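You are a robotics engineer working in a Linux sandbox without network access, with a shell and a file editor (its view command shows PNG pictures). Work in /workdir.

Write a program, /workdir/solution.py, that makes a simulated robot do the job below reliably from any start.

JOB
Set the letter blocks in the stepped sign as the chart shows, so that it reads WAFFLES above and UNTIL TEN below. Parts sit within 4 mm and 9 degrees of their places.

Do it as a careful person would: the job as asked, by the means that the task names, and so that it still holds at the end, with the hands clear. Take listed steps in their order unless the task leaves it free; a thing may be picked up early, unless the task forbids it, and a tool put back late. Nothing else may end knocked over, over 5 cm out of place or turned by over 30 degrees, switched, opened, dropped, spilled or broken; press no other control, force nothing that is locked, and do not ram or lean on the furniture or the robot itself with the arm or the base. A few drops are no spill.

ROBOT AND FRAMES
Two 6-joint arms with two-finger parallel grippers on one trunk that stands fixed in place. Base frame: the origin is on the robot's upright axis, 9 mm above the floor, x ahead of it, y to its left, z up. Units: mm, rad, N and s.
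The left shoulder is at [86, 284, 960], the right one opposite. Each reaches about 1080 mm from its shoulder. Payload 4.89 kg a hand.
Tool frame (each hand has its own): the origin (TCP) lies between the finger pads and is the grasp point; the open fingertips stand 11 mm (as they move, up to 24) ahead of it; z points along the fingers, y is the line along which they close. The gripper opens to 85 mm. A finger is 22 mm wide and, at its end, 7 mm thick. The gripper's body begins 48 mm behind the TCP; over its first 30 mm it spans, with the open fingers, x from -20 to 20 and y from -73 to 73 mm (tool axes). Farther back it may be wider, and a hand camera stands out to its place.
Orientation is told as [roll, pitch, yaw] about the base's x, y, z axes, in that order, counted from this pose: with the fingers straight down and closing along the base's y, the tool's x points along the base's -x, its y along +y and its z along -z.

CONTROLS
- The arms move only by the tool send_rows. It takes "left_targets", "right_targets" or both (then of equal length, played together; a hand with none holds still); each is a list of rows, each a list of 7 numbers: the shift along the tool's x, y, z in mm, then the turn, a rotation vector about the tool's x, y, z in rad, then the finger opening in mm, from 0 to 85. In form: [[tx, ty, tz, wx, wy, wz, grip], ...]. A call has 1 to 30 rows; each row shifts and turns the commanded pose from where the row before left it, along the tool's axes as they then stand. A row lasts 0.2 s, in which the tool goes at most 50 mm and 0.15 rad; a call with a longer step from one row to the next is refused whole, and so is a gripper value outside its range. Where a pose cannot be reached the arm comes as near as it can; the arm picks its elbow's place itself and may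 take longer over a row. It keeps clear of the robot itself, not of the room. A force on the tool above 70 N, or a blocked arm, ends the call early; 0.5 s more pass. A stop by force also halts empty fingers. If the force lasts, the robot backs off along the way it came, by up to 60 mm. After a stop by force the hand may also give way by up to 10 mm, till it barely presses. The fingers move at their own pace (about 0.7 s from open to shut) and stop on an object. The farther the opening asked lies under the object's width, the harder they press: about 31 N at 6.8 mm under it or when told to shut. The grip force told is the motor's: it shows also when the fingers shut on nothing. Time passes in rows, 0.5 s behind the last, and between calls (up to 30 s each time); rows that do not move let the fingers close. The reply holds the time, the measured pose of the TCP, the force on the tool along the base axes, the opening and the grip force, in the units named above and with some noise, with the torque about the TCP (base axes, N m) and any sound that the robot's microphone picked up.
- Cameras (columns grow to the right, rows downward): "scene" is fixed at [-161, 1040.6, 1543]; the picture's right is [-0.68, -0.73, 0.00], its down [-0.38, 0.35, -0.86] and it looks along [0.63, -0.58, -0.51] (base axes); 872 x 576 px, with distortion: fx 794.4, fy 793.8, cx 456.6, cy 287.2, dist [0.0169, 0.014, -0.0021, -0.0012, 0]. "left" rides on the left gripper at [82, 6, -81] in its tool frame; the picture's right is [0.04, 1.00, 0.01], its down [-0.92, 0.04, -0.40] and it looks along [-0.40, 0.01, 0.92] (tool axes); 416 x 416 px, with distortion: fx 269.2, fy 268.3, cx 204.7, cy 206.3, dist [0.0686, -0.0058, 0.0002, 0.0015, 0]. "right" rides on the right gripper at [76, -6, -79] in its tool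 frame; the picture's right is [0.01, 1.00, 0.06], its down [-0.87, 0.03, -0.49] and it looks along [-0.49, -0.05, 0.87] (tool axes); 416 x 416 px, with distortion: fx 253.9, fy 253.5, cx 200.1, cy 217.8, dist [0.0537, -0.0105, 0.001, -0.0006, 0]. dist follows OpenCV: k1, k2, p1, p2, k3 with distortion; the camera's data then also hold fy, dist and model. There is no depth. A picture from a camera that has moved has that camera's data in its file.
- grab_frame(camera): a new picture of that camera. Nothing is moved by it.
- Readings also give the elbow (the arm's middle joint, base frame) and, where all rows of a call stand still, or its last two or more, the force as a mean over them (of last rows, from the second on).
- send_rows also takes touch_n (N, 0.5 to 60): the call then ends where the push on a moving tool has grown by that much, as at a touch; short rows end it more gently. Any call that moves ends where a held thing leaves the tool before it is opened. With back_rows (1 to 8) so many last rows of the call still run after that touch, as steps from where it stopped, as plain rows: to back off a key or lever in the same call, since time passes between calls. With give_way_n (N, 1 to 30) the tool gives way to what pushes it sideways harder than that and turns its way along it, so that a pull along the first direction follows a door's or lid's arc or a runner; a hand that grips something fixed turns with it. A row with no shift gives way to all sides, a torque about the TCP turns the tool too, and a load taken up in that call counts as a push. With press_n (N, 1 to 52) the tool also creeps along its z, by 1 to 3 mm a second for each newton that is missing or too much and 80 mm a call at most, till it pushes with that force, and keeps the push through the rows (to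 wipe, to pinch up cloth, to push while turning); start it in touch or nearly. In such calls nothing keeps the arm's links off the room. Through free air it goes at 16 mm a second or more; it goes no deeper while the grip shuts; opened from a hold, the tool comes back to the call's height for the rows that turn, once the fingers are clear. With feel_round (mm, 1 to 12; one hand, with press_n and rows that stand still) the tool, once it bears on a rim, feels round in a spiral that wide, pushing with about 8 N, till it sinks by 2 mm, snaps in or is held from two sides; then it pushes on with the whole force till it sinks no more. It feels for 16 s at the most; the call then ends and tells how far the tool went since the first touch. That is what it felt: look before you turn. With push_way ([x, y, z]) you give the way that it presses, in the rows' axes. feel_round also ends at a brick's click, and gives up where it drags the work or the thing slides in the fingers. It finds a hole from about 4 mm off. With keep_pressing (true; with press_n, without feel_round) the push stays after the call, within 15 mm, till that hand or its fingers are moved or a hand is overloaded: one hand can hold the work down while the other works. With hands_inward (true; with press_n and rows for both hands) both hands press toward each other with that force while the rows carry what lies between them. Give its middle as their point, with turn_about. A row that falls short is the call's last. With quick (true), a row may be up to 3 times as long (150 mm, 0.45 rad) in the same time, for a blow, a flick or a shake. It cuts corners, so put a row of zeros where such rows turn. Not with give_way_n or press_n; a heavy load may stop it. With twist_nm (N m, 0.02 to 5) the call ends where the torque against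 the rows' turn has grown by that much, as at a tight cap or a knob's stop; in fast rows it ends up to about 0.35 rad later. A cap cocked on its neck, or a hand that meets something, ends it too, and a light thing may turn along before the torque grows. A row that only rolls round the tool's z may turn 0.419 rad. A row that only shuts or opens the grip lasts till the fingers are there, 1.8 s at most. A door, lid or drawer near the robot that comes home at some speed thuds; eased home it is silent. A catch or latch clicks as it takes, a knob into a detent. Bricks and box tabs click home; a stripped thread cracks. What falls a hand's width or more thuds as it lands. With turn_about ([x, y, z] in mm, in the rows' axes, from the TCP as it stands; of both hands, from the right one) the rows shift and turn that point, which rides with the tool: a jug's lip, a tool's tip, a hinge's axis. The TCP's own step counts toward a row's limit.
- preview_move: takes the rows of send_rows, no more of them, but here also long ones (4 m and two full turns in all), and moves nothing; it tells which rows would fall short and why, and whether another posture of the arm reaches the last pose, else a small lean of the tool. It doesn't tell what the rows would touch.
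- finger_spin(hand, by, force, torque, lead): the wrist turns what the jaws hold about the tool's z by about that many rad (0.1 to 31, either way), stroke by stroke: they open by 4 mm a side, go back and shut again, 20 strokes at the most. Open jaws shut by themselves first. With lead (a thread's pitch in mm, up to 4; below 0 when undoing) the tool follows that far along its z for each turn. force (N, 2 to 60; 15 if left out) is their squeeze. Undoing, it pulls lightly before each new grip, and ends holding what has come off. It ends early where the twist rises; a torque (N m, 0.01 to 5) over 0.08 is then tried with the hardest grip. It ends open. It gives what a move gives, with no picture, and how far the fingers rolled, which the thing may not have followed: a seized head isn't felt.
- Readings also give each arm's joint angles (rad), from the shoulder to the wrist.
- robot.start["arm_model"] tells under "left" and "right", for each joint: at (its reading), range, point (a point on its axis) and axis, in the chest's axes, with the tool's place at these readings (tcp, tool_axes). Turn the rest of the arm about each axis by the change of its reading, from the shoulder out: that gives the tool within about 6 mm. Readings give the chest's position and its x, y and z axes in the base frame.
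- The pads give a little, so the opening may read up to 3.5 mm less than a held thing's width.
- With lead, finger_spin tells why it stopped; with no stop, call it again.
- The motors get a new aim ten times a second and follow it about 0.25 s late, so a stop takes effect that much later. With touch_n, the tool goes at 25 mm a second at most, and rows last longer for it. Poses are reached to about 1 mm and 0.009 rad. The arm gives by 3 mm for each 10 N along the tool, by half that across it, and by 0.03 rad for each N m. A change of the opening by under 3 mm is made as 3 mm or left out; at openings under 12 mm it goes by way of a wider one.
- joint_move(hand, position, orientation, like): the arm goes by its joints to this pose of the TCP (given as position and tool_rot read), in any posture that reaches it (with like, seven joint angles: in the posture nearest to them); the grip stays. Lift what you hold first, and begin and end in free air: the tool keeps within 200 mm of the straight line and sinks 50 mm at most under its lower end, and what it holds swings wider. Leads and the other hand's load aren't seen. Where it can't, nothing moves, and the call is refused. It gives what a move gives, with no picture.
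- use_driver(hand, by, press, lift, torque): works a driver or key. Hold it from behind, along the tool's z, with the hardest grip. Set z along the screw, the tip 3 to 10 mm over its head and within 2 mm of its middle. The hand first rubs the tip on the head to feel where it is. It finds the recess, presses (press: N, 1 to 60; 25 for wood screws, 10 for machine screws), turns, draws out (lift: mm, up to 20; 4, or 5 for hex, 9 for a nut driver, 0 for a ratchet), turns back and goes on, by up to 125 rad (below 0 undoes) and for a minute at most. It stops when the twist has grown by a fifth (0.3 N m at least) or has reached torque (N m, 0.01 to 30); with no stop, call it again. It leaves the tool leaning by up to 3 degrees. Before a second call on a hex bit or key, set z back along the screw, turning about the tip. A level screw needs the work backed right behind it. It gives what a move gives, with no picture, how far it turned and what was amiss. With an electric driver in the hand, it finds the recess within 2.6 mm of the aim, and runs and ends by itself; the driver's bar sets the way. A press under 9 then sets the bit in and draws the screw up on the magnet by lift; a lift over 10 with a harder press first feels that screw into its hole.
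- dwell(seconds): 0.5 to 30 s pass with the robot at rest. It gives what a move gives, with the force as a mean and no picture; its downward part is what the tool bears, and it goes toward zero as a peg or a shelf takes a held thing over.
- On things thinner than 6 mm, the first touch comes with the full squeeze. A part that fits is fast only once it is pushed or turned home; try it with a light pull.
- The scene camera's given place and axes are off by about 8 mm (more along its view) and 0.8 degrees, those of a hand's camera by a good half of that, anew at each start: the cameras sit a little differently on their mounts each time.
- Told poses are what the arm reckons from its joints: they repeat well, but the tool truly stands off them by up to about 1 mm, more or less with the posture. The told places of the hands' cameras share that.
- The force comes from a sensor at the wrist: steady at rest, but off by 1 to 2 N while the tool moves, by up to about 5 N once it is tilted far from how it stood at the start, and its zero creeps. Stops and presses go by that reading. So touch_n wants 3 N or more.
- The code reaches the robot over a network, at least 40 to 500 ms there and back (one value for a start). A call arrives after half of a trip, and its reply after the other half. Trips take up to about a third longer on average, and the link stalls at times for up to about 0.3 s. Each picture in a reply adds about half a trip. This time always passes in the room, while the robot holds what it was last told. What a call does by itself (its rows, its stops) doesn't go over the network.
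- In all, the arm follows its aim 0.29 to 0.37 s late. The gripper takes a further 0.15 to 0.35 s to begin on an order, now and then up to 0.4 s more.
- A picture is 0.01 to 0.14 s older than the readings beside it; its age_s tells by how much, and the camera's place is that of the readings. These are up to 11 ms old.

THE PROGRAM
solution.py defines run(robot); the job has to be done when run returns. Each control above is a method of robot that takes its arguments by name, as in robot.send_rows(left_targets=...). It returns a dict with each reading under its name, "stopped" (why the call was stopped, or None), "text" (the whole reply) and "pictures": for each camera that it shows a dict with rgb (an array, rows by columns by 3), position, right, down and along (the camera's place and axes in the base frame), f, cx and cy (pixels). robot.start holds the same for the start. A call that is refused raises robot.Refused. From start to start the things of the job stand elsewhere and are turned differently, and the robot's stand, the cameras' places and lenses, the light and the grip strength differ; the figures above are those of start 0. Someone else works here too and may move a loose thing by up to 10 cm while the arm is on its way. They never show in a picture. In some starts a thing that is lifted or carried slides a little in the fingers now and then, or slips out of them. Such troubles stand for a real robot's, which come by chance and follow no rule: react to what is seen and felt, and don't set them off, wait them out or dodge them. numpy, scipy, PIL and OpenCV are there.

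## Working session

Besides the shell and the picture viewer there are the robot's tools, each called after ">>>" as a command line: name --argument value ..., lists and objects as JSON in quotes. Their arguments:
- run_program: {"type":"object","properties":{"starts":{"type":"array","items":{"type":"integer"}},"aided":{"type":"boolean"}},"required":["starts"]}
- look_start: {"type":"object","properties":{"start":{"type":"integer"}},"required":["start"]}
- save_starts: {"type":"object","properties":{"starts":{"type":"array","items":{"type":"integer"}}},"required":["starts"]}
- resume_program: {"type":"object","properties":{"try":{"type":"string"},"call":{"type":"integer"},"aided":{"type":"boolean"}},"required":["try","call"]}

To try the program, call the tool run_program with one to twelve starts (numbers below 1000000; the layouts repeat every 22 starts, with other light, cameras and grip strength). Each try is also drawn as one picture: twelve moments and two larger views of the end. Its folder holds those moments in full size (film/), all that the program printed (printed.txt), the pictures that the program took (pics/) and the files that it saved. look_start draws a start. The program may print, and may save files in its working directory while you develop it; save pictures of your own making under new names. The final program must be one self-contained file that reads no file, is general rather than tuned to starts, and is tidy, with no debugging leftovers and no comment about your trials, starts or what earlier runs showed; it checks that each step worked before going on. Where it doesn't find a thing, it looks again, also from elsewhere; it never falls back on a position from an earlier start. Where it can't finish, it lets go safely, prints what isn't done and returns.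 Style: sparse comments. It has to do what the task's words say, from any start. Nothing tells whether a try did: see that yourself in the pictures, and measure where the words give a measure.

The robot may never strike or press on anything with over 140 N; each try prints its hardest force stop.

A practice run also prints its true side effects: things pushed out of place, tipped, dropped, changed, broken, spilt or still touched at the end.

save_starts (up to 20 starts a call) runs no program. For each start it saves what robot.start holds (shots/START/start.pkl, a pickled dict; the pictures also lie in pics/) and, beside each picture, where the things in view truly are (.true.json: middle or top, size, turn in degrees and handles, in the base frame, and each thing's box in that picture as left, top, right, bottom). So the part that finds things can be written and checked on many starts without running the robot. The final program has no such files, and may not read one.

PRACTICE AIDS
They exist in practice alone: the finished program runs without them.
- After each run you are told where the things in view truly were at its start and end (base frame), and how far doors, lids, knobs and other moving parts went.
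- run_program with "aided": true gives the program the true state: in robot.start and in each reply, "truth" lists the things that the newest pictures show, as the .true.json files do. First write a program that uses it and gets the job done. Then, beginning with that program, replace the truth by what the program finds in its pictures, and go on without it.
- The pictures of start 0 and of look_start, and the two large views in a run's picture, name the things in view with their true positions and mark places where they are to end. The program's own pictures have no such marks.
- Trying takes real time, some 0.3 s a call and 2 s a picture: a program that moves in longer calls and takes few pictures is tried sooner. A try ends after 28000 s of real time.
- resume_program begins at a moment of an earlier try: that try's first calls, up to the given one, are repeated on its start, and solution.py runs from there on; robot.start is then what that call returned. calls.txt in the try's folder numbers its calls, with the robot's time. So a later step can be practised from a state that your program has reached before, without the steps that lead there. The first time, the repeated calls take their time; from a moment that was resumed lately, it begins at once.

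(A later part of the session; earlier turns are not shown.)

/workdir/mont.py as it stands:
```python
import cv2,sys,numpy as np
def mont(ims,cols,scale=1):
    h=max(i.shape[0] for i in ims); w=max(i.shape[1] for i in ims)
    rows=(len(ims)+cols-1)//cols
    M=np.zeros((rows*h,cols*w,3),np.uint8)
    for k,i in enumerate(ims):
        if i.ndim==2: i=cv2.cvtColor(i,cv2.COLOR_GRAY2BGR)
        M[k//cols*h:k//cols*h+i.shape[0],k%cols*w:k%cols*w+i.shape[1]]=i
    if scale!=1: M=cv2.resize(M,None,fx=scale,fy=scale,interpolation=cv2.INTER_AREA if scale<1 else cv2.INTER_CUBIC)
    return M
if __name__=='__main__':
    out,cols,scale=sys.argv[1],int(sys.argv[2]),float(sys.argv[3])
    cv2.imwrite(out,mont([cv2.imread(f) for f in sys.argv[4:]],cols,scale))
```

View /workdir/tmp/a.jpg

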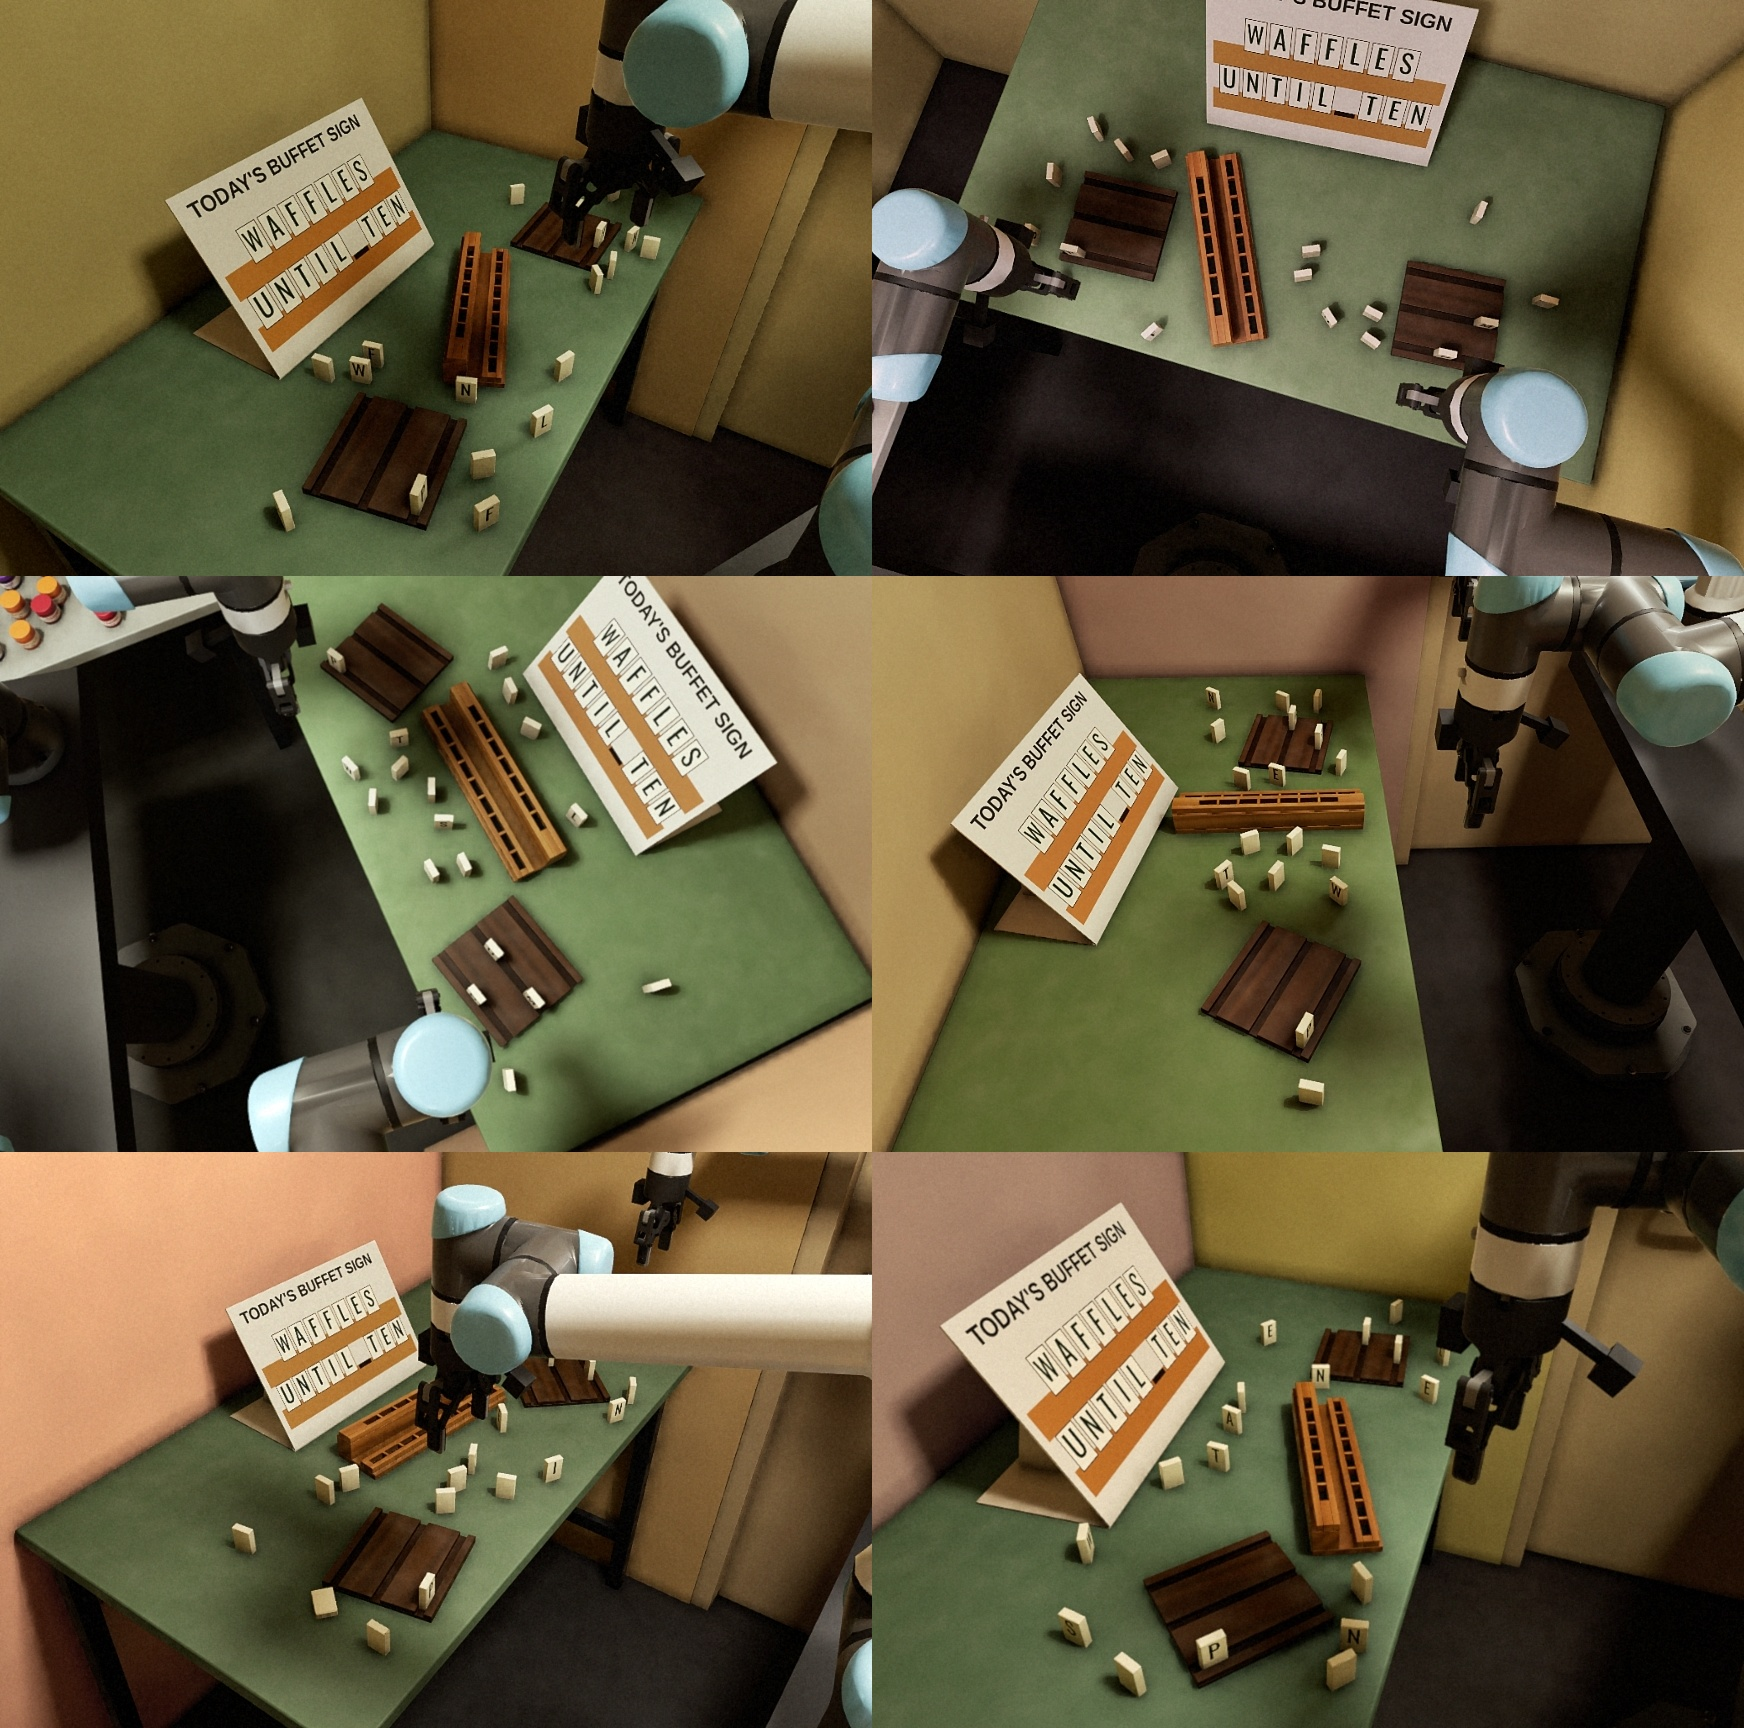

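View /workdir/tmp/b.jpg

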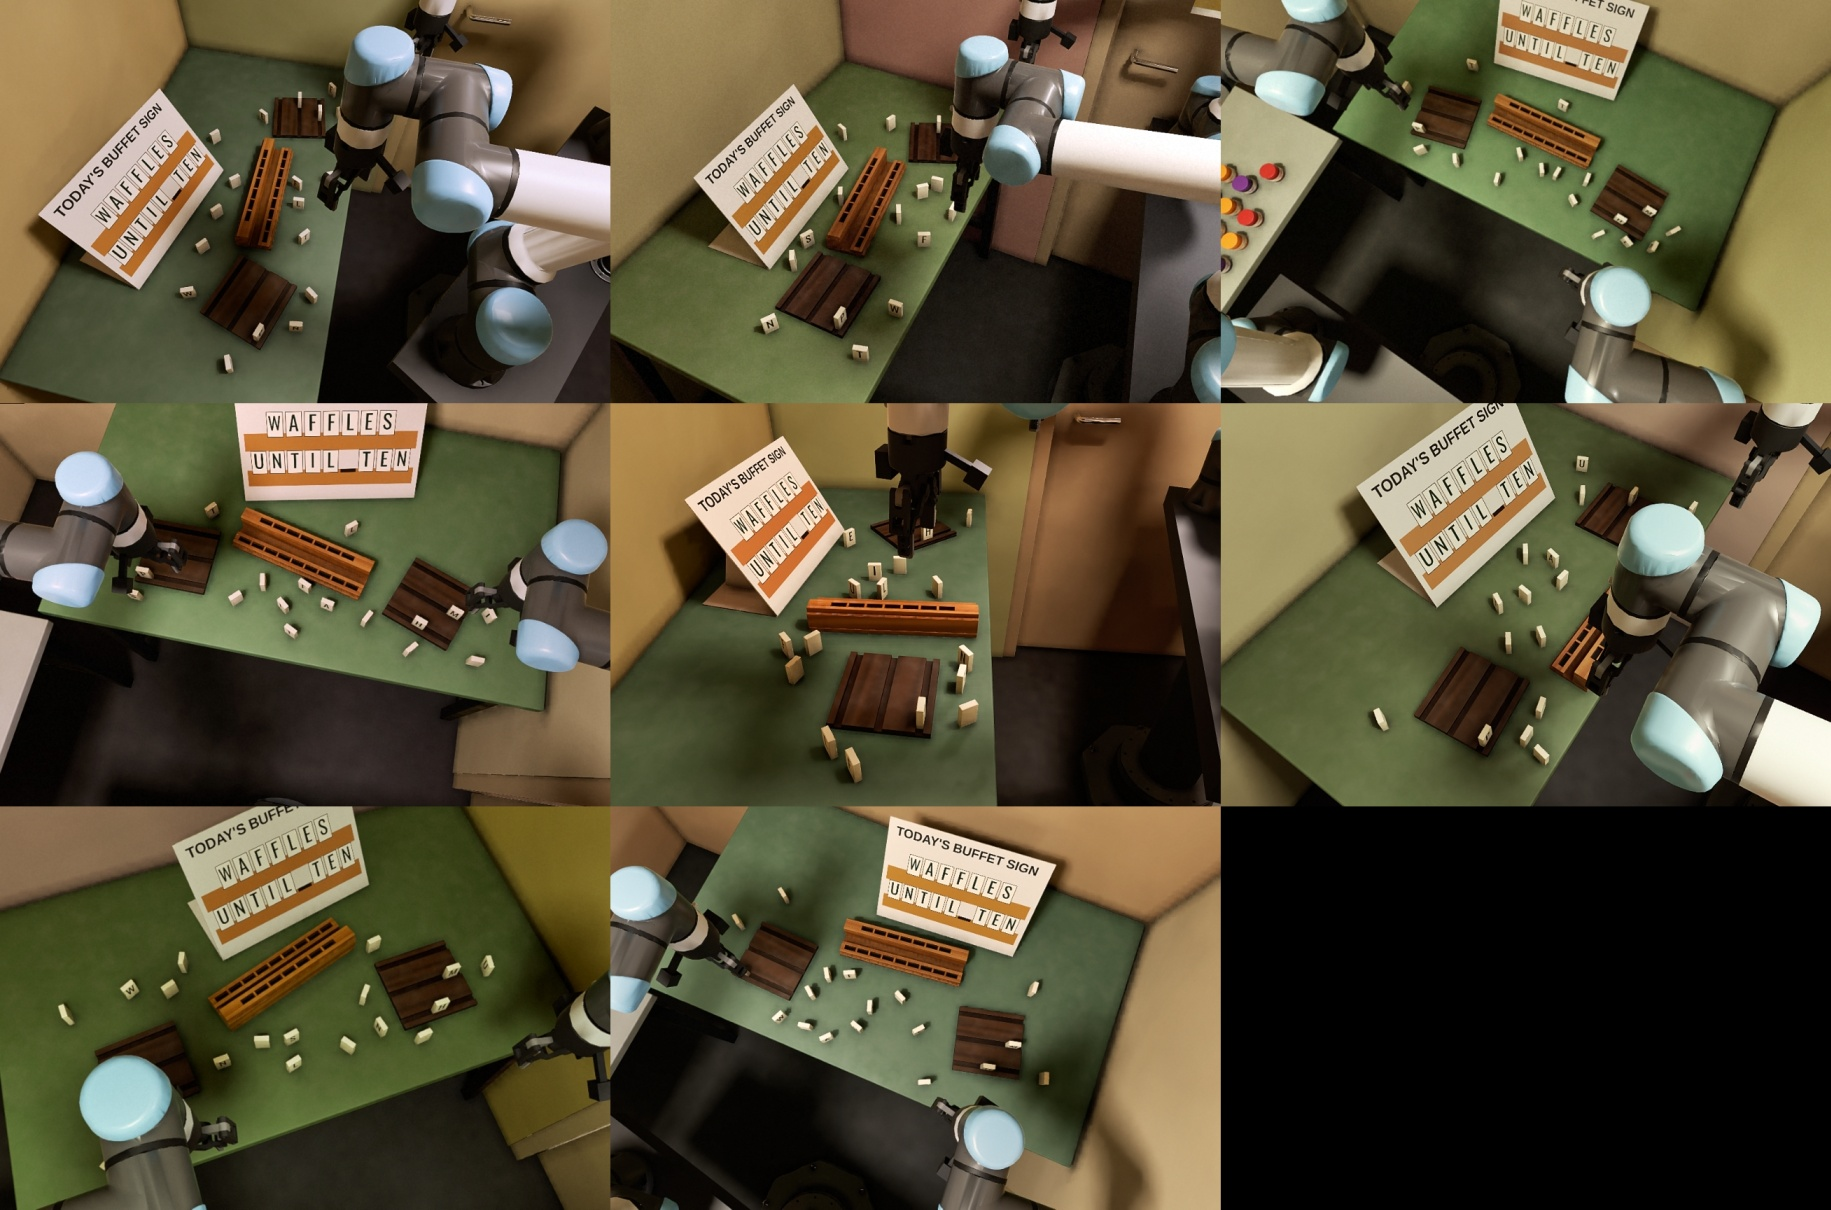

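>>> save_starts --starts '[22,33,36,58,1000,1001,1002,1003,1004,1005,1006,1007,1008,1009,1010,1011,1012,1013,1014,1015]'

```text
shots/22: start.pkl, pics/000_scene.true.json, pics/000_right.true.json, pics/000_left.true.json
shots/33: start.pkl, pics/000_scene.true.json, pics/000_right.true.json, pics/000_left.true.json
shots/36: start.pkl, pics/000_scene.true.json, pics/000_right.true.json, pics/000_left.true.json
shots/58: start.pkl, pics/000_scene.true.json, pics/000_right.true.json, pics/000_left.true.json
shots/1000: start.pkl, pics/000_scene.true.json, pics/000_right.true.json, pics/000_left.true.json
shots/1001: start.pkl, pics/000_scene.true.json, pics/000_right.true.json, pics/000_left.true.json
shots/1002: start.pkl, pics/000_scene.true.json, pics/000_right.true.json, pics/000_left.true.json
shots/1003: start.pkl, pics/000_scene.true.json, pics/000_right.true.json, pics/000_left.true.json
shots/1004: start.pkl, pics/000_scene.true.json, pics/000_right.true.json, pics/000_left.true.json
shots/1005: start.pkl, pics/000_scene.true.json, pics/000_right.true.json, pics/000_left.true.json
shots/1006: start.pkl, pics/000_scene.true.json, pics/000_right.true.json, pics/000_left.true.json
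shots/1007: start.pkl, pics/000_scene.true.json, pics/000_right.true.json, pics/000_left.true.json
shots/1008: start.pkl, pics/000_scene.true.json, pics/000_right.true.json, pics/000_left.true.json
shots/1009: start.pkl, pics/000_scene.true.json, pics/000_right.true.json, pics/000_left.true.json
shots/1010: start.pkl, pics/000_scene.true.json, pics/000_right.true.json, pics/000_left.true.json
shots/1011: start.pkl, pics/000_scene.true.json, pics/000_right.true.json, pics/000_left.true.json
shots/1012: start.pkl, pics/000_scene.true.json, pics/000_right.true.json, pics/000_left.true.json
shots/1013: start.pkl, pics/000_scene.true.json, pics/000_right.true.json, pics/000_left.true.json
shots/1014: start.pkl, pics/000_scene.true.json, pics/000_right.true.json, pics/000_left.true.json
shots/1015: start.pkl, pics/000_scene.true.json, pics/000_right.true.json, pics/000_left.true.json
```

```bash
cd /workdir; python3 - <<'E'
import json,pickle,glob,os
import numpy as np
for s in sorted(map(int,os.listdir('shots')),key=lambda s:(s%22,s)):
    if s<22 and not any(int(k)%22==s and int(k)>=22 for k in os.listdir('shots')): continue
    d=pickle.load(open(f'shots/{s}/start.pkl','rb'))
    th={}
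    for c in ['scene','left','right']:
        for t in json.load(open(f'shots/{s}/pics/000_{c}.true.json'))['things']:
            th[(t['name'],tuple(t.get('centre',t.get('top'))))]=t
    sg=[t for t in th.values() if 'sign' in t['name']]
    bl=[t for t in th.values() if 'block' in t['name']]
    w=[b for b in bl if ' w ' in b['name']]
    print(s%22,s,[(t['centre'],t['size'][0],t['yaw']) for t in sg],len(bl),{tuple(b['size']) for b in bl},{tuple(b['foot_top_z']) for b in bl}, w and (w[0]['centre'][:2],w[0]['yaw']),d['pictures']['scene']['position'].round(), np.round(d['left_position']))
E
```

```text
0 0 [([874.0, 208.0, 760.0], 334.0, 101.0)] 15 {(30.0, 11.0, 44.0)} {(731.0, 776.0)} ([509.0, 518.0], -94.0) [-161. 1041. 1543.] [ 522.  372. 1084.]
0 22 [([874.0, 208.0, 760.0], 334.0, 101.0)] 15 {(30.0, 11.0, 44.0)} {(731.0, 776.0)} ([509.0, 519.0], -94.0) [ 691. -288. 1682.] [ 591.  531. 1065.]
0 1012 [([874.0, 208.0, 760.0], 334.0, 101.0)] 15 {(30.0, 11.0, 44.0)} {(731.0, 776.0)} ([509.0, 518.0], -94.0) [ 466.   97. 1828.] [ 434.  411. 1088.]
1 1 [([811.0, 262.0, 780.0], 356.0, -77.0)] 15 {(32.0, 12.0, 48.0)} {(749.0, 797.0)} ([530.0, 532.0], 96.0) [ 634. -152. 1836.] [ 655.  468. 1034.]
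1 1013 [([811.0, 262.0, 780.0], 356.0, -77.0)] 15 {(32.0, 12.0, 48.0)} {(749.0, 797.0)} ([530.0, 532.0], 96.0) [ 161.  407. 1728.] [ 469.  446. 1060.]
2 2 [([889.0, 14.0, 763.0], 349.0, 87.0)] 15 {(31.0, 12.0, 46.0)} {(732.0, 779.0)} ([946.0, 354.0], 21.0) [ 580.  637. 1677.] [ 591.  287. 1006.]
2 1014 [([889.0, 14.0, 763.0], 349.0, 87.0)] 15 {(31.0, 12.0, 46.0)} {(732.0, 779.0)} ([946.0, 354.0], 21.0) [ 478.  218. 1862.] [622. 276. 999.]
3 3 [([861.0, 282.0, 761.0], 337.0, -69.0)] 15 {(30.0, 11.0, 45.0)} {(732.0, 777.0)} ([674.0, 669.0], -50.0) [ 474.  186. 1867.] [ 484.  408. 1086.]
3 1015 [([861.0, 282.0, 761.0], 337.0, -69.0)] 15 {(30.0, 11.0, 45.0)} {(732.0, 777.0)} ([674.0, 669.0], -50.0) [ 476. -223. 2143.] [ 480.  419. 1089.]
10 10 [([799.0, 102.0, 770.0], 338.0, 24.0)] 15 {(30.0, 11.0, 45.0)} {(741.0, 786.0)} ([950.0, 393.0], -143.0) [ 574.  -94. 1876.] [ 636.  295. 1013.]
10 1000 [([799.0, 102.0, 770.0], 338.0, 24.0)] 15 {(30.0, 11.0, 45.0)} {(741.0, 786.0)} ([950.0, 392.0], -143.0) [  56.  871. 2227.] [ 649.  225. 1054.]
11 11 [([844.0, 198.0, 771.0], 350.0, -74.0)] 15 {(31.0, 12.0, 47.0)} {(741.0, 788.0), (747.0, 793.0)} ([610.0, 271.0], -59.0) [ 653. -190. 1814.] [ 558.  290. 1049.]
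11 33 [([844.0, 198.0, 771.0], 350.0, -74.0)] 15 {(31.0, 12.0, 47.0)} {(741.0, 788.0), (747.0, 793.0)} ([610.0, 271.0], -59.0) [ 463.  193. 1794.] [ 593.  315. 1045.]
11 1001 [([844.0, 198.0, 771.0], 350.0, -74.0)] 15 {(31.0, 12.0, 47.0)} {(741.0, 788.0), (747.0, 793.0)} ([610.0, 271.0], -59.0) [ 531. -488. 1650.] [ 608.  366. 1019.]
12 12 [([848.0, 47.0, 769.0], 350.0, -87.0)] 15 {(31.0, 12.0, 47.0)} {(739.0, 785.0)} ([659.0, 340.0], 178.0) [ 392.  976. 1811.] [ 545.  253. 1090.]
12 1002 [([848.0, 47.0, 769.0], 350.0, -87.0)] 15 {(31.0, 12.0, 47.0)} {(739.0, 785.0)} ([659.0, 340.0], 178.0) [ 450.  939. 1164.] [ 631.  291. 1003.]
13 13 [([885.0, 32.0, 762.0], 355.0, 4.0)] 15 {(32.0, 12.0, 47.0)} {(732.0, 779.0)} ([751.0, 244.0], 137.0) [ 763.  920. 1558.] [ 591.  311. 1030.]
13 1003 [([885.0, 32.0, 762.0], 355.0, 4.0)] 15 {(32.0, 12.0, 47.0)} {(732.0, 779.0)} ([751.0, 244.0], 137.0) [ 648. 1136. 1830.] [ 574.  288. 1089.]
14 14 [([911.0, 76.0, 768.0], 356.0, -97.0)] 15 {(32.0, 12.0, 48.0)} {(737.0, 749.0), (737.0, 785.0)} ([682.0, 152.0], 23.0) [ 149. 1066. 1650.] [ 622.  389. 1050.]
14 36 [([911.0, 76.0, 768.0], 356.0, -97.0)] 15 {(32.0, 12.0, 48.0)} {(737.0, 749.0), (737.0, 785.0)} ([682.0, 152.0], 23.0) [ 376.  847. 1469.] [ 609.  294. 1093.]
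14 58 [([911.0, 76.0, 768.0], 356.0, -97.0)] 15 {(32.0, 12.0, 48.0)} {(737.0, 749.0), (737.0, 785.0)} ([682.0, 152.0], 23.0) [ 334. -263. 1703.] [ 654.  356. 1059.]
14 1004 [([911.0, 76.0, 768.0], 356.0, -97.0)] 15 {(32.0, 12.0, 48.0)} {(737.0, 749.0), (737.0, 785.0)} ([682.0, 152.0], 23.0) [ 319. -298. 1676.] [ 607.  378. 1067.]
15 15 [([725.0, 273.0, 770.0], 336.0, -51.0)] 15 {(30.0, 11.0, 45.0)} {(741.0, 785.0)} ([896.0, 591.0], -48.0) [ 306.  958. 1400.] [ 448.  472. 1043.]
15 1005 [([725.0, 273.0, 770.0], 336.0, -51.0)] 15 {(30.0, 11.0, 45.0)} {(741.0, 785.0)} ([896.0, 591.0], -48.0) [ 342.  835. 1577.] [ 505.  445. 1090.]
16 16 [([895.0, 195.0, 770.0], 336.0, -83.0)] 15 {(30.0, 11.0, 45.0)} {(741.0, 786.0)} ([647.0, 469.0], 147.0) [ 491.  -15. 1856.] [ 662.  458. 1089.]
16 1006 [([895.0, 195.0, 770.0], 336.0, -83.0)] 15 {(30.0, 11.0, 45.0)} {(741.0, 786.0)} ([647.0, 469.0], 147.0) [ 217.  769. 1445.] [ 639.  360. 1023.]
17 17 [([846.0, -1.0, 761.0], 334.0, -108.0)] 15 {(30.0, 11.0, 45.0)} {(732.0, 777.0)} ([762.0, 82.0], -173.0) [ 352.  -79. 1875.] [ 680.  250. 1018.]
17 1007 [([846.0, 0.0, 761.0], 334.0, -108.0)] 15 {(30.0, 11.0, 45.0)} {(732.0, 777.0)} ([762.0, 82.0], -173.0) [ 266.  878. 1185.] [ 574.  207. 1058.]
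18 18 [([757.0, 318.0, 772.0], 353.0, 16.0)] 15 {(31.0, 12.0, 47.0)} {(742.0, 789.0)} ([537.0, 536.0], 45.0) [ 440. 1056. 1392.] [ 645.  487. 1058.]
18 1008 [([757.0, 318.0, 772.0], 353.0, 16.0)] 15 {(31.0, 12.0, 47.0)} {(742.0, 789.0)} ([537.0, 536.0], 45.0) [ 147. 1219. 1627.] [ 584.  483. 1022.]
19 19 [([667.0, 95.0, 773.0], 340.0, 93.0)] 15 {(30.0, 11.0, 45.0)} {(744.0, 789.0)} ([648.0, 415.0], 96.0) [ 454.  645. 1712.] [ 549.  325. 1063.]
19 1009 [([667.0, 95.0, 773.0], 340.0, 93.0)] 15 {(30.0, 11.0, 45.0)} {(744.0, 789.0)} ([648.0, 415.0], 96.0) [  94. 1124. 2192.] [ 572.  331. 1019.]
20 20 [([923.0, 188.0, 762.0], 332.0, 118.0)] 15 {(30.0, 11.0, 44.0)} {(734.0, 778.0)} ([927.0, 516.0], -53.0) [ 372.  230. 1822.] [ 521.  365. 1062.]
20 1010 [([923.0, 188.0, 762.0], 332.0, 118.0)] 15 {(30.0, 11.0, 44.0)} {(734.0, 778.0)} ([927.0, 516.0], -53.0) [ 514.  108. 1869.] [ 625.  420. 1078.]
21 21 [([898.0, 211.0, 773.0], 337.0, -71.0)] 15 {(30.0, 11.0, 45.0)} {(744.0, 789.0)} ([571.0, 377.0], -10.0) [ 569.    2. 1869.] [ 602.  447. 1045.]
21 1011 [([898.0, 211.0, 773.0], 337.0, -71.0)] 15 {(30.0, 11.0, 45.0)} {(744.0, 789.0)} ([571.0, 377.0], -10.0) [ 289. -498. 1985.] [ 673.  415. 1080.]
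```

```bash
cd /workdir; cat > reach.py <<'E'
import json,numpy as np
from scipy.spatial.transform import Rotation as Ro
def truth(s):
    th={}
    for c in ['scene','left','right']:
        for t in json.load(open(f'/workdir/shots/{s}/pics/000_{c}.true.json'))['things']:
            th[(t['name'],tuple(t.get('centre',t.get('top'))))]=t
    return [t for t in th.values() if 'sign' in t['name']][0],[t for t in th.values() if 'block' in t['name']]
def ext(side,p,z):
    S=np.array([60,420*side,960.]);W=p-242*z-S
    r=np.hypot(W[0],W[1]);h=np.arctan2(W[1],W[0])+side*np.arcsin(134/r)
    n=np.array([-np.sin(h),np.cos(h),0]);d=np.cross(z,n);d/=np.linalg.norm(d)
    V=W-100*d+134*side*n
    return np.linalg.norm(V)
def rng(p,u,lim=812):
    o=[]
    for side in (1,-1):
        ok=[t for t in range(-60,61,5) if ext(side,p,np.sin(np.radians(t))*u+np.cos(np.radians(t))*np.array([0,0,-1]))<lim]
        o.append(min(ok,key=abs) if ok else None)
    return o
if __name__=='__main__':
  for s in range(22):
    sg,bl=truth(s)
    k=sg['size'][0]/340; a=np.radians(sg['yaw']);u=np.array([np.cos(a),np.sin(a),0]);v=np.array([-u[1],u[0],0])
    z0=sg['foot_top_z'][0]
    c=np.array(sg['centre']);c[2]=z0
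    f=lambda o:'/'.join('x' if t is None else str(t) for t in o)
    print(s,'up ',' '.join(f(rng(c+k*(u*36*(i-3)+v*27+[0,0,90]),u)) for i in range(7)),'| low',' '.join(f(rng(c+k*(u*36*(i-4)-v*27+[0,0,60]),u)) for i in range(9)))
    out=[]
    for b in bl:
        a=np.radians(b['yaw']);u=np.array([np.cos(a),np.sin(a),0]);v=np.array([-u[1],u[0],0])
        p=np.array(b['centre'])+[0,0,20]
        o=rng(p,u)
        if 0 not in o: out.append(f"{b['name'][7]}:{f(o)}(e{f(rng(p,v))})")
    print('      far blocks',' '.join(out))
E
python3 reach.py
```

```text
0 up  0/35 0/45 0/60 0/x 0/x 0/x 0/x | low -10/x 0/x 0/x 0/x 0/x 0/x 0/x 0/x 0/x
      far blocks l:x/-15(e35/x)
1 up  0/x 0/x 0/x 0/x 0/x 0/x 0/x | low 0/x 0/x 0/x 0/x 0/-45 0/-35 0/-25 0/-15 0/-5
      far blocks i:x/35(ex/-15) e:25/x(e20/30)
2 up  -20/0 -10/0 0/0 0/0 0/10 0/20 0/25 | low x/0 -60/0 -40/5 -30/15 -25/25 -15/35 -5/45 0/x 0/x
      far blocks l:x/-20(ex/-55) i:x/x(ex/30)
3 up  0/x 0/x 0/x 0/x 0/x 0/x 0/x | low 0/x 0/x 0/x 0/x 0/x 0/x 0/x 0/x 0/x
      far blocks f:15/x(ex/x) l:x/x(e30/x) i:x/x(ex/x)
4 up  0/x 0/x 0/x 0/x 0/x 0/x 0/x | low 0/x 0/x 0/x 0/x 0/x 0/x 0/x 0/x 0/x
      far blocks n:-10/x(e-10/x) u:x/x(e30/x) e:5/55(e-15/x)
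5 up  x/-10 x/0 x/0 x/0 x/0 x/0 x/0 | low 0/-5 0/0 0/0 0/0 0/0 5/0 15/0 25/0 30/0
      far blocks s:x/x(ex/-10) w:x/x(ex/x)
6 up  0/x 0/-40 0/-30 0/-20 0/-10 5/-5 10/0 | low 0/-55 0/-35 0/-25 0/-15 0/-5 0/0 0/0 0/0 0/0
      far blocks n:-30/x(e30/x) l:x/-25(ex/-25) u:20/40(ex/x)
7 up  0/x 0/x 0/-40 0/-25 0/-15 0/-10 0/0 | low 0/x 0/x 0/x 0/x 0/-50 0/-30 0/-20 0/-10 0/0
      far blocks t:25/x(ex/x) n:x/x(ex/-35) u:-25/-45(e10/x)
8 up  0/x 0/x 0/x 0/x 0/x 0/x 0/x | low 0/x 0/x 0/x 0/x 0/x 0/x 0/x 0/x 0/x
      far blocks a:x/x(e-10/x)
9 up  0/x 0/x 0/x 0/x 0/x 0/x 0/x | low 0/x 0/x 0/x 0/x 0/x 0/x 0/x 0/x 0/x
      far blocks 
10 up  0/0 0/0 0/0 0/0 0/10 0/20 0/30 | low 0/0 0/0 0/0 0/0 0/0 0/5 0/15 0/25 5/40
      far blocks e:x/5(ex/5)
11 up  0/x 0/x 0/x 0/x 0/x 0/x 0/x | low 0/x 0/x 0/x 0/x 0/-45 0/-35 0/-25 0/-20 0/-10
      far blocks n:x/-20(ex/x) l:20/x(e20/45)
12 up  0/-45 0/-35 0/-25 0/-15 5/-10 10/0 20/0 | low 0/-25 0/-15 0/-5 0/0 0/0 0/0 0/0 0/0 5/0
      far blocks e:x/40(ex/40) i:-10/x(e-10/-20)
13 up  0/0 0/0 0/5 0/10 5/20 15/35 25/55 | low 0/0 0/0 0/0 0/0 5/5 15/15 25/25 35/40 x/x
      far blocks n:x/-25(ex/-35) e:25/20(ex/15) i:x/25(ex/-25)
14 up  25/x 30/x 35/x 40/-50 50/-35 60/-25 x/-15 | low 0/x 0/x 0/-40 0/-30 0/-20 0/-10 0/-5 10/0 15/0
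      far blocks u:x/25(ex/x)
15 up  0/x 0/x 0/x 0/x 0/x 0/x 0/x | low 0/x 0/x 0/x 0/x 0/x 0/x 0/x 0/x 0/x
      far blocks e:x/x(e55/x)
16 up  0/x 0/x 0/x 0/x 0/x 5/x 15/x | low 0/x 0/x 0/x 0/x 0/x 0/-60 0/-45 0/-35 0/-25
      far blocks t:x/x(e15/x)
17 up  0/-25 0/-15 0/-10 5/0 15/0 20/0 30/0 | low 0/-20 0/-15 0/-5 0/0 0/0 0/0 0/0 0/0 0/0
      far blocks l:30/5(ex/5)
18 up  0/10 0/20 0/30 0/40 0/x 0/x 0/x | low 0/0 0/0 0/10 0/15 0/25 0/40 0/x 0/x 0/x
      far blocks e:x/x(e25/x)
19 up  0/0 0/0 0/0 0/0 0/0 0/0 0/0 | low 0/0 0/0 0/0 0/0 0/0 0/0 0/0 0/0 0/0
      far blocks n:-5/x(e-10/-20) u:x/-10(ex/35)
20 up  -15/x -5/x 0/x 0/x 0/x 0/x 0/x | low -35/x -25/x -15/x -10/x 0/x 0/x 0/x 0/x 0/x
      far blocks e:-30/x(e-35/-15)
21 up  0/x 0/x 0/x 0/x 0/x 5/x 15/x | low 0/x 0/x 0/x 0/x 0/x 0/x 0/x 0/x 5/x
      far blocks e:x/20(ex/x)
```

```bash
cd /workdir; python3 - <<'E'
from reach import *
for s in range(22):
    sg,bl=truth(s)
    for b in bl:
        c=np.array(b['centre'])
        d=[np.hypot(c[0]-60,c[1]-420*k) for k in (1,-1)]
        k=(1,-1)[int(np.argmin(d))]
        if min(d)>975:
            hd=np.degrees(np.arctan2(c[1]-420*k,c[0]-60))
            print(s,b['name'],c,'side',k,'dist',round(min(d)),'yaw rel',round((b['yaw']-hd+180)%360-180))
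E
cat > solution.py <<'E'
import numpy as np, pickle, cv2
from scipy.spatial.transform import Rotation as Ro
R0=np.diag([-1.,1,-1])
def rot(r): return Ro.from_euler('xyz',r).as_matrix()@R0
LOG=[]
class Arm:
    def __init__(s,robot,name):
        s.r=robot;s.n=name;s.p=np.array(robot.start[name+'_position']);s.R=rot(robot.start[name+'_tool_rot']);s.g=85
    def rows(s,p,R,g,step=45,ang=0.14):
        w=Ro.from_matrix(s.R.T@R).as_rotvec();d=p-s.p
        n=int(max(1,np.ceil(np.linalg.norm(d)/step),np.ceil(np.linalg.norm(w)/ang)))
        out=[];dR=Ro.from_rotvec(w/n).as_matrix()
        for i in range(n):
            out.append([*(s.R.T@d/n),*(w/n),g]);s.R=s.R@dR
        s.p=np.array(p,float);s.g=g
        return [[float(x) for x in r] for r in out]
    def go(s,p,R,g=None,step=45,**kw):
        rows=s.rows(np.array(p,float),R,s.g if g is None else g,step)
        for i in range(0,len(rows),30):
            r=s.r.send_rows(**{s.n+'_targets':rows[i:i+30]},**kw)
        print('go',np.round(p,1),'->',r[s.n+'_position'],np.round(Ro.from_matrix(R.T@rot(r[s.n+'_tool_rot'])).as_rotvec(),3),r[s.n+'_joint angles'],r[s.n+'_finger_gap'],r[s.n+'_contact_force'],r['stopped'],r['time'],list(r['pictures']))
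        return r
    def look(s):
        r=s.r.grab_frame(camera=s.n);LOG.append(r);return r
def run(robot):
    T=robot.start['truth']
    print(type(T), T if not isinstance(T,list) else T[:2])
    sg=[t for t in T if 'sign' in t['name']][0]
    L=Arm(robot,'left');Rr=Arm(robot,'right')
    r=Rr.go([450,-400,1080],R0)
    print(r['text']); print(r.keys())
    c=np.array(sg['centre']);z0=sg['foot_top_z'][0]
    a=np.radians(sg['yaw'])
    L.go([c[0]-50,c[1],z0+250],rot([0,0,a+np.pi/2]));r=L.look()
    print(r['text']); print(r.keys())
    L.go([c[0]+10,c[1],z0+170],rot([0,0,a+np.pi/2]));r=L.look()
    L.go([c[0],c[1],z0+110],rot([0,0,a+np.pi/2]));r=L.look()
    L.go([c[0],c[1],z0+110],rot([0,0,a]),40);r=L.look()
    b=[t for t in T if ' w ' in t['name']][0]
    bc=np.array(b['centre']);ba=np.radians(b['yaw']);top=b['foot_top_z'][1]
    L.go([bc[0],bc[1],z0+140],rot([0,0,ba-np.pi/2]),40);r=L.look()
    L.go([bc[0],bc[1],top+50],rot([0,0,ba]),40);r=L.look()
    L.go([bc[0],bc[1],top+4],rot([0,0,ba]),40);r=L.look()
    r=L.go([bc[0],bc[1],top+4],rot([0,0,ba]),0);print(r['text']);r=L.look()
    L.go([bc[0],bc[1],z0+140],rot([0,0,ba]));r=L.look()
    L.go([c[0],c[1],z0+140],rot([0,0,a]));r=L.look()
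    print(robot.preview_move(left_targets=[[0,300,0,0,0,0,0],[0,0,0,0,0,3,0]])['text'])
    pickle.dump(LOG,open('log.pkl','wb'))
E
```

```text
0 letter l block [967. -55. 754.] side -1 dist 978 yaw rel -167
1 letter e block [965.  57. 773.] side 1 dist 975 yaw rel -51
2 letter l block [1016. -198.  756.] side -1 dist 981 yaw rel 156
2 letter i block [1045. -151.  756.] side -1 dist 1021 yaw rel -77
3 letter l block [1006.   50.  754.] side 1 dist 1016 yaw rel -65
3 letter i block [1072.  -90.  754.] side -1 dist 1064 yaw rel -156
4 letter u block [1054.  182.  760.] side 1 dist 1022 yaw rel -108
5 letter w block [1081.  218.  761.] side 1 dist 1041 yaw rel 121
6 letter n block [1047.  298.  765.] side 1 dist 995 yaw rel -138
6 letter l block [1005. -162.  765.] side -1 dist 980 yaw rel 137
6 letter u block [973.  42. 765.] side 1 dist 988 yaw rel 14
7 letter t block [1057.  438.  764.] side 1 dist 997 yaw rel 26
7 letter n block [1054. -150.  764.] side -1 dist 1030 yaw rel 103
11 letter n block [1025. -201.  764.] side -1 dist 990 yaw rel 172
12 letter e block [1043. -193.  762.] side -1 dist 1009 yaw rel -44
13 letter n block [1048. -340.  755.] side -1 dist 991 yaw rel 143
13 letter i block [1018. -210.  755.] side -1 dist 981 yaw rel 45
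14 letter u block [1033. -166.  761.] side -1 dist 1006 yaw rel 0
15 letter e block [1040.    6.  763.] side 1 dist 1064 yaw rel -81
18 letter e block [997.  50. 766.] side 1 dist 1007 yaw rel -91
20 letter e block [954. -20. 756.] side -1 dist 979 yaw rel 85
21 letter e block [1010. -131.  767.] side -1 dist 993 yaw rel -3
```

>>> run_program --starts '[1]' --aided true

```text
start 1: the program ran to its end; ended at 31 s after 22 calls; force stops 0; side effects: ls block0 is still touched; picture: runs/005_start1/film.png
truly, at the start (base frame, mm): stepped sign middle [811.0, 262.0, 780.0], turned -77.0 degrees; letter n block middle [874.0, 608.0, 773.0], turned 89.0 degrees; letter f block middle [732.0, 259.0, 773.0], turned 159.0 degrees; letter s block middle [702.0, 344.0, 773.0], turned -6.0 degrees; letter f block middle [852.0, 417.0, 773.0], turned 124.0 degrees; letter l block middle [674.0, 213.0, 773.0], turned 175.0 degrees; letter w block middle [530.0, 532.0, 773.0], turned 96.0 degrees; letter t block middle [652.0, 289.0, 773.0], turned -25.0 degrees; letter t block middle [756.0, 705.0, 773.0], turned 18.0 degrees; letter a block middle [650.0, 43.0, 773.0], turned 135.0 degrees; letter n block middle [675.0, 166.0, 773.0], turned 78.0 degrees; letter l block middle [631.0, 123.0, 773.0], turned -27.0 degrees; letter e block middle [732.0, 56.0, 773.0], turned -47.0 degrees; letter i block middle [990.0, -168.0, 773.0], turned 82.0 degrees; letter u block middle [749.0, 155.0, 773.0], turned -100.0 degrees; letter e block middle [965.0, 57.0, 773.0], turned -73.0 degrees
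truly, at the end (base frame, mm): stepped sign middle [811.0, 262.0, 780.0], turned -77.0 degrees; letter n block middle [874.0, 608.0, 773.0], turned 89.0 degrees; letter f block middle [732.0, 259.0, 773.0], turned 159.0 degrees; letter s block middle [702.0, 344.0, 773.0], turned -6.0 degrees; letter l block middle [674.0, 213.0, 773.0], turned 175.0 degrees; letter w block middle [811.0, 262.0, 861.0], turned -77.0 degrees; letter t block middle [652.0, 289.0, 773.0], turned -25.0 degrees; letter a block middle [650.0, 43.0, 773.0], turned 135.0 degrees; letter n block middle [675.0, 166.0, 773.0], turned 78.0 degrees; letter l block middle [631.0, 123.0, 773.0], turned -27.0 degrees; letter e block middle [732.0, 56.0, 773.0], turned -47.0 degrees; letter i block middle [990.0, -168.0, 773.0], turned 82.0 degrees; letter u block middle [749.0, 155.0, 773.0], turned -100.0 degrees; letter e block middle [965.0, 57.0, 773.0], turned -73.0 degrees; lobby door handle middle [446.0, -567.0, 989.0], turned to -0.0 degrees (shut 0.0, open 45.0); sign chart middle [1056.0, 373.0, 883.0], turned -61.0 degrees
truly, parts that move: lobby door handle turns from 0 (shut) to 45 (open) degrees: -0 at the start, -0 to -0 on the way, -0 at the end
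9, 1.778, 1.569, 0.258] 85.3 [-0.2, -0.4, -0.5] None 4.6 []
taken
dict_keys(['stopped', 'text', 'taken', 'truth', 'pictures'])
go [821. 262. 919.] -> [820.7, 261.6, 919.1] [0.002 0.002 0.002] [0.031, 0.75, 0.0, 1.105, 1.854, 1.569, 0.257] 85.3 [0.4, -0.3, -0.3] None 6.5 []
go [811. 262. 859.] -> [810.6, 261.2, 859.3] [0.002 0.    0.002] [0.033, 0.778, 0.0, 1.216, 1.995, 1.569, 0.257] 85.3 [-0.1, -0.4, -0.3] None 8.3 []
go [811. 262. 859.] -> [810.8, 261.6, 859.3] [ 0.     0.004 -0.002] [0.033, 0.778, 0.0, 1.215, 1.993, 1.574, -1.309] 40.0 [0.0, -0.6, -0.8] None 12.0 []
go [530. 532. 889.] -> [529.2, 531.5, 889.0] [-0.    -0.002 -0.005] [-0.515, 0.145, 0.0, 2.117, 2.262, 1.569, -0.405] 40.0 [0.6, -0.6, -0.1] None 15.5 []
go [530. 532. 847.] -> [529.8, 531.3, 846.5] [-0.002  0.002 -0.   ] [-0.515, 0.227, 0.0, 2.159, 2.384, 1.571, 1.161] 40.0 [0.0, -0.5, -0.3] None 19.2 []
go [530. 532. 801.] -> [530.1, 531.5, 800.3] [-0.003  0.002  0.004] [-0.515, 0.33, 0.0, 2.194, 2.52, 1.571, 1.159] 40.0 [-0.1, -0.5, 0.3] None 20.9 []
go [530. 532. 801.] -> [530.0, 531.6, 800.5] [-0.002  0.002  0.004] [-0.515, 0.328, 0.0, 2.194, 2.522, 1.571, 1.159] 11.9 [0.2, -0.5, 0.5] None 23.0 []
time: 23.0
left_position: [530.0, 531.6, 800.5]
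left_tool_rot: [0.002, 0.002, 1.672]
left_contact_force: [0.2, -0.5, 0.5]
left_mean force: [0.17, -0.58, 0.54]
left_moment: [0.08, 0.04, -0.01]
left_finger_gap: 11.9
left_finger_force: 57.5
left_joint angles: [-0.515, 0.328, 0.0, 2.194, 2.522, 1.571, 1.159]
left_elbow: [183.1, 480.9, 1362.1]
right_position: [449.7, -399.7, 1080.2]
right_tool_rot: [0.0, 0.0, 0.0]
right_contact_force: [0.0, 0.0, 0.9]
right_mean force: [-0.1, 0.13, 1.1]
right_moment: [0.01, -0.01, -0.01]
right_finger_gap: 85.3
right_finger_force: 0.0
right_joint angles: [-0.298, -0.293, 0.0, 1.979, 1.686, 1.571, -0.298]
right_elbow: [-56.0, -377.1, 1367.1]
left joints allow a turn about the tool's z of: [4.189, -1.745]
chest position: [-0.0, 0.1, 960.1]
chest axes: [[1.0, 0.0, 0.0], [0.0, 1.0, 0.0], [0.0, 0.0, 1.0]]
go [530. 532. 889.] -> [530.1, 531.6, 888.0] [-0.002  0.002  0.004] [-0.515, 0.148, 0.0, 2.114, 2.26, 1.571, 1.159] 11.9 [0.1, -0.5, -1.0] None 24.8 []
go [811. 262. 889.] -> [810.7, 261.7, 888.6] [-0.002  0.002 -0.005] [0.033, 0.749, 0.0, 1.189, 1.939, 1.573, -1.306] 11.9 [-0.5, -0.3, -0.3] None 30.5 []
left hand would fall short: row 1, 2 (row 1: joint 3 at its end (1 is at the shoulder); short by 145.0 mm and 0.0 rad; no clear posture reaches the last pose from here)
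```

```bash
cd /workdir; ls -R runs/005_start1 | head -60; head -c 2500 runs/005_start1/printed.txt; python3 mont.py tmp/a.jpg 3 1.4 runs/005_start1/pics/*_left.png
```

```text
runs/005_start1:
calls.txt
film
film.png
log.pkl
pics
printed.txt
solution.py

runs/005_start1/film:
00_0s.png
01_7s.png
02_7s.png
03_12s.png
04_12s.png
05_19s.png
06_19s.png
07_25s.png
08_25s.png
09_30s.png
10_30s.png
11_31s.png

runs/005_start1/pics:
000_left.json
000_left.png
000_right.json
000_right.png
000_scene.json
000_scene.png
003_left.json
003_left.png
006_left.json
006_left.png
008_left.json
008_left.png
011_left.json
011_left.png
013_left.json
013_left.png
016_left.json
016_left.png
018_left.json
018_left.png
020_left.json
020_left.png
023_left.json
023_left.png
026_left.json
026_left.png
<class 'list'> [{'name': 'stepped sign', 'centre': [811.0, 262.0, 780.0], 'size': [356.0, 99.0, 61.0], 'yaw': -77.0, 'tilt': 0, 'foot_top_z': [749.0, 811.0]}, {'name': 'letter n block', 'centre': [874.0, 608.0, 773.0], 'size': [32.0, 12.0, 48.0], 'yaw': 89.0, 'tilt': 0, 'foot_top_z': [749.0, 797.0]}]
go [ 450 -400 1080] -> [449.0, -400.0, 1080.1] [-0.005 -0.003 -0.   ] [-0.304, -0.297, 0.0, 1.981, 1.686, 1.566, -0.304] 85.3 [0.4, 0.1, 0.8] None 2.6 []
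time: 2.6
left_position: [655.0, 467.8, 1033.8]
left_tool_rot: [0.0, 0.002, 0.002]
left_contact_force: [-0.1, -0.2, -0.5]
left_moment: [0.02, 0.0, 0.0]
left_finger_gap: 85.3
left_finger_force: 0.1
left_joint angles: [-0.307, 0.243, 0.0, 1.578, 1.819, 1.571, -0.305]
left_elbow: [158.9, 444.1, 1372.9]
right_position: [449.0, -400.0, 1080.1]
right_tool_rot: [0.005, -0.003, 0.0]
right_contact_force: [0.4, 0.1, 0.8]
right_moment: [-0.02, 0.09, -0.02]
right_finger_gap: 85.3
right_finger_force: 0.0
right_joint angles: [-0.304, -0.297, 0.0, 1.981, 1.686, 1.566, -0.304]
right_elbow: [-57.1, -375.9, 1366.0]
right joints allow a turn about the tool's z of: [3.316, -2.618]
chest position: [-0.0, 0.2, 960.1]
chest axes: [[1.0, -0.0001, 0.0], [0.0001, 1.0, -0.0001], [0.0, 0.0001, 1.0]]
dict_keys(['stopped', 'text', 'time', 'left_position', 'left_tool_rot', 'left_contact_force', 'left_moment', 'left_finger_gap', 'left_finger_force', 'left_joint angles', 'left_elbow', 'right_position', 'right_tool_rot', 'right_contact_force', 'right_moment', 'right_finger_gap', 'right_finger_force', 'right_joint angles', 'right_elbow', "right joints allow a turn about the tool's z of", 'chest position', 'chest axes', 'truth', 'pictures'])
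go [761. 262. 999.] -> [760.6, 261.1, 999.2] [0.002 0.    0.002] [0.035, 0.55, 0.0, 1.229, 1.778, 1.569, 0.258] 85.3 [-0.2, -0.4, -0.5] None 4.6 []
taken
dict_keys(['stopped', 'text', 'taken', 'truth', 'pictures'])
go [821. 262. 919.] -> [820.7, 261.6, 919.1] [0.002 0.002 0.002] [0.031, 0.75, 0.0, 1.105, 1.854, 1.569, 0.257] 85.3 [0.4, -0.3, -0.3] None 6.5 []
go [811. 262. 859.] -> [810.6, 261.2, 859.3] [0.002 0.    0.002] [0.033, 0.778, 0.0, 1.216, 1.995, 1.569, 0.257] 85.3 [-0.1, -0.4, -0.3] None 8.3 []
go [811. 262. 859.] -> [810.8, 261.6, 859.3] [ 0.     0.004 -0.002] [0.033, 0.778, 0.0, 1.215, 1.993, 1.574, -1.309] 40.0 [0.0, -0.6, -0.8] None 12.0 []
go [530. 532. 889.] -> [529.2, 531.5, 889.0] [-0.    -0.002 -0.005] [-0.515, 0.145, 0.0, 2.117, 2.262, 1.569, -0.405] 40.0 [0.6, -0.6, -0.1] None 15.5 []
```

View /workdir/tmp/a.jpg

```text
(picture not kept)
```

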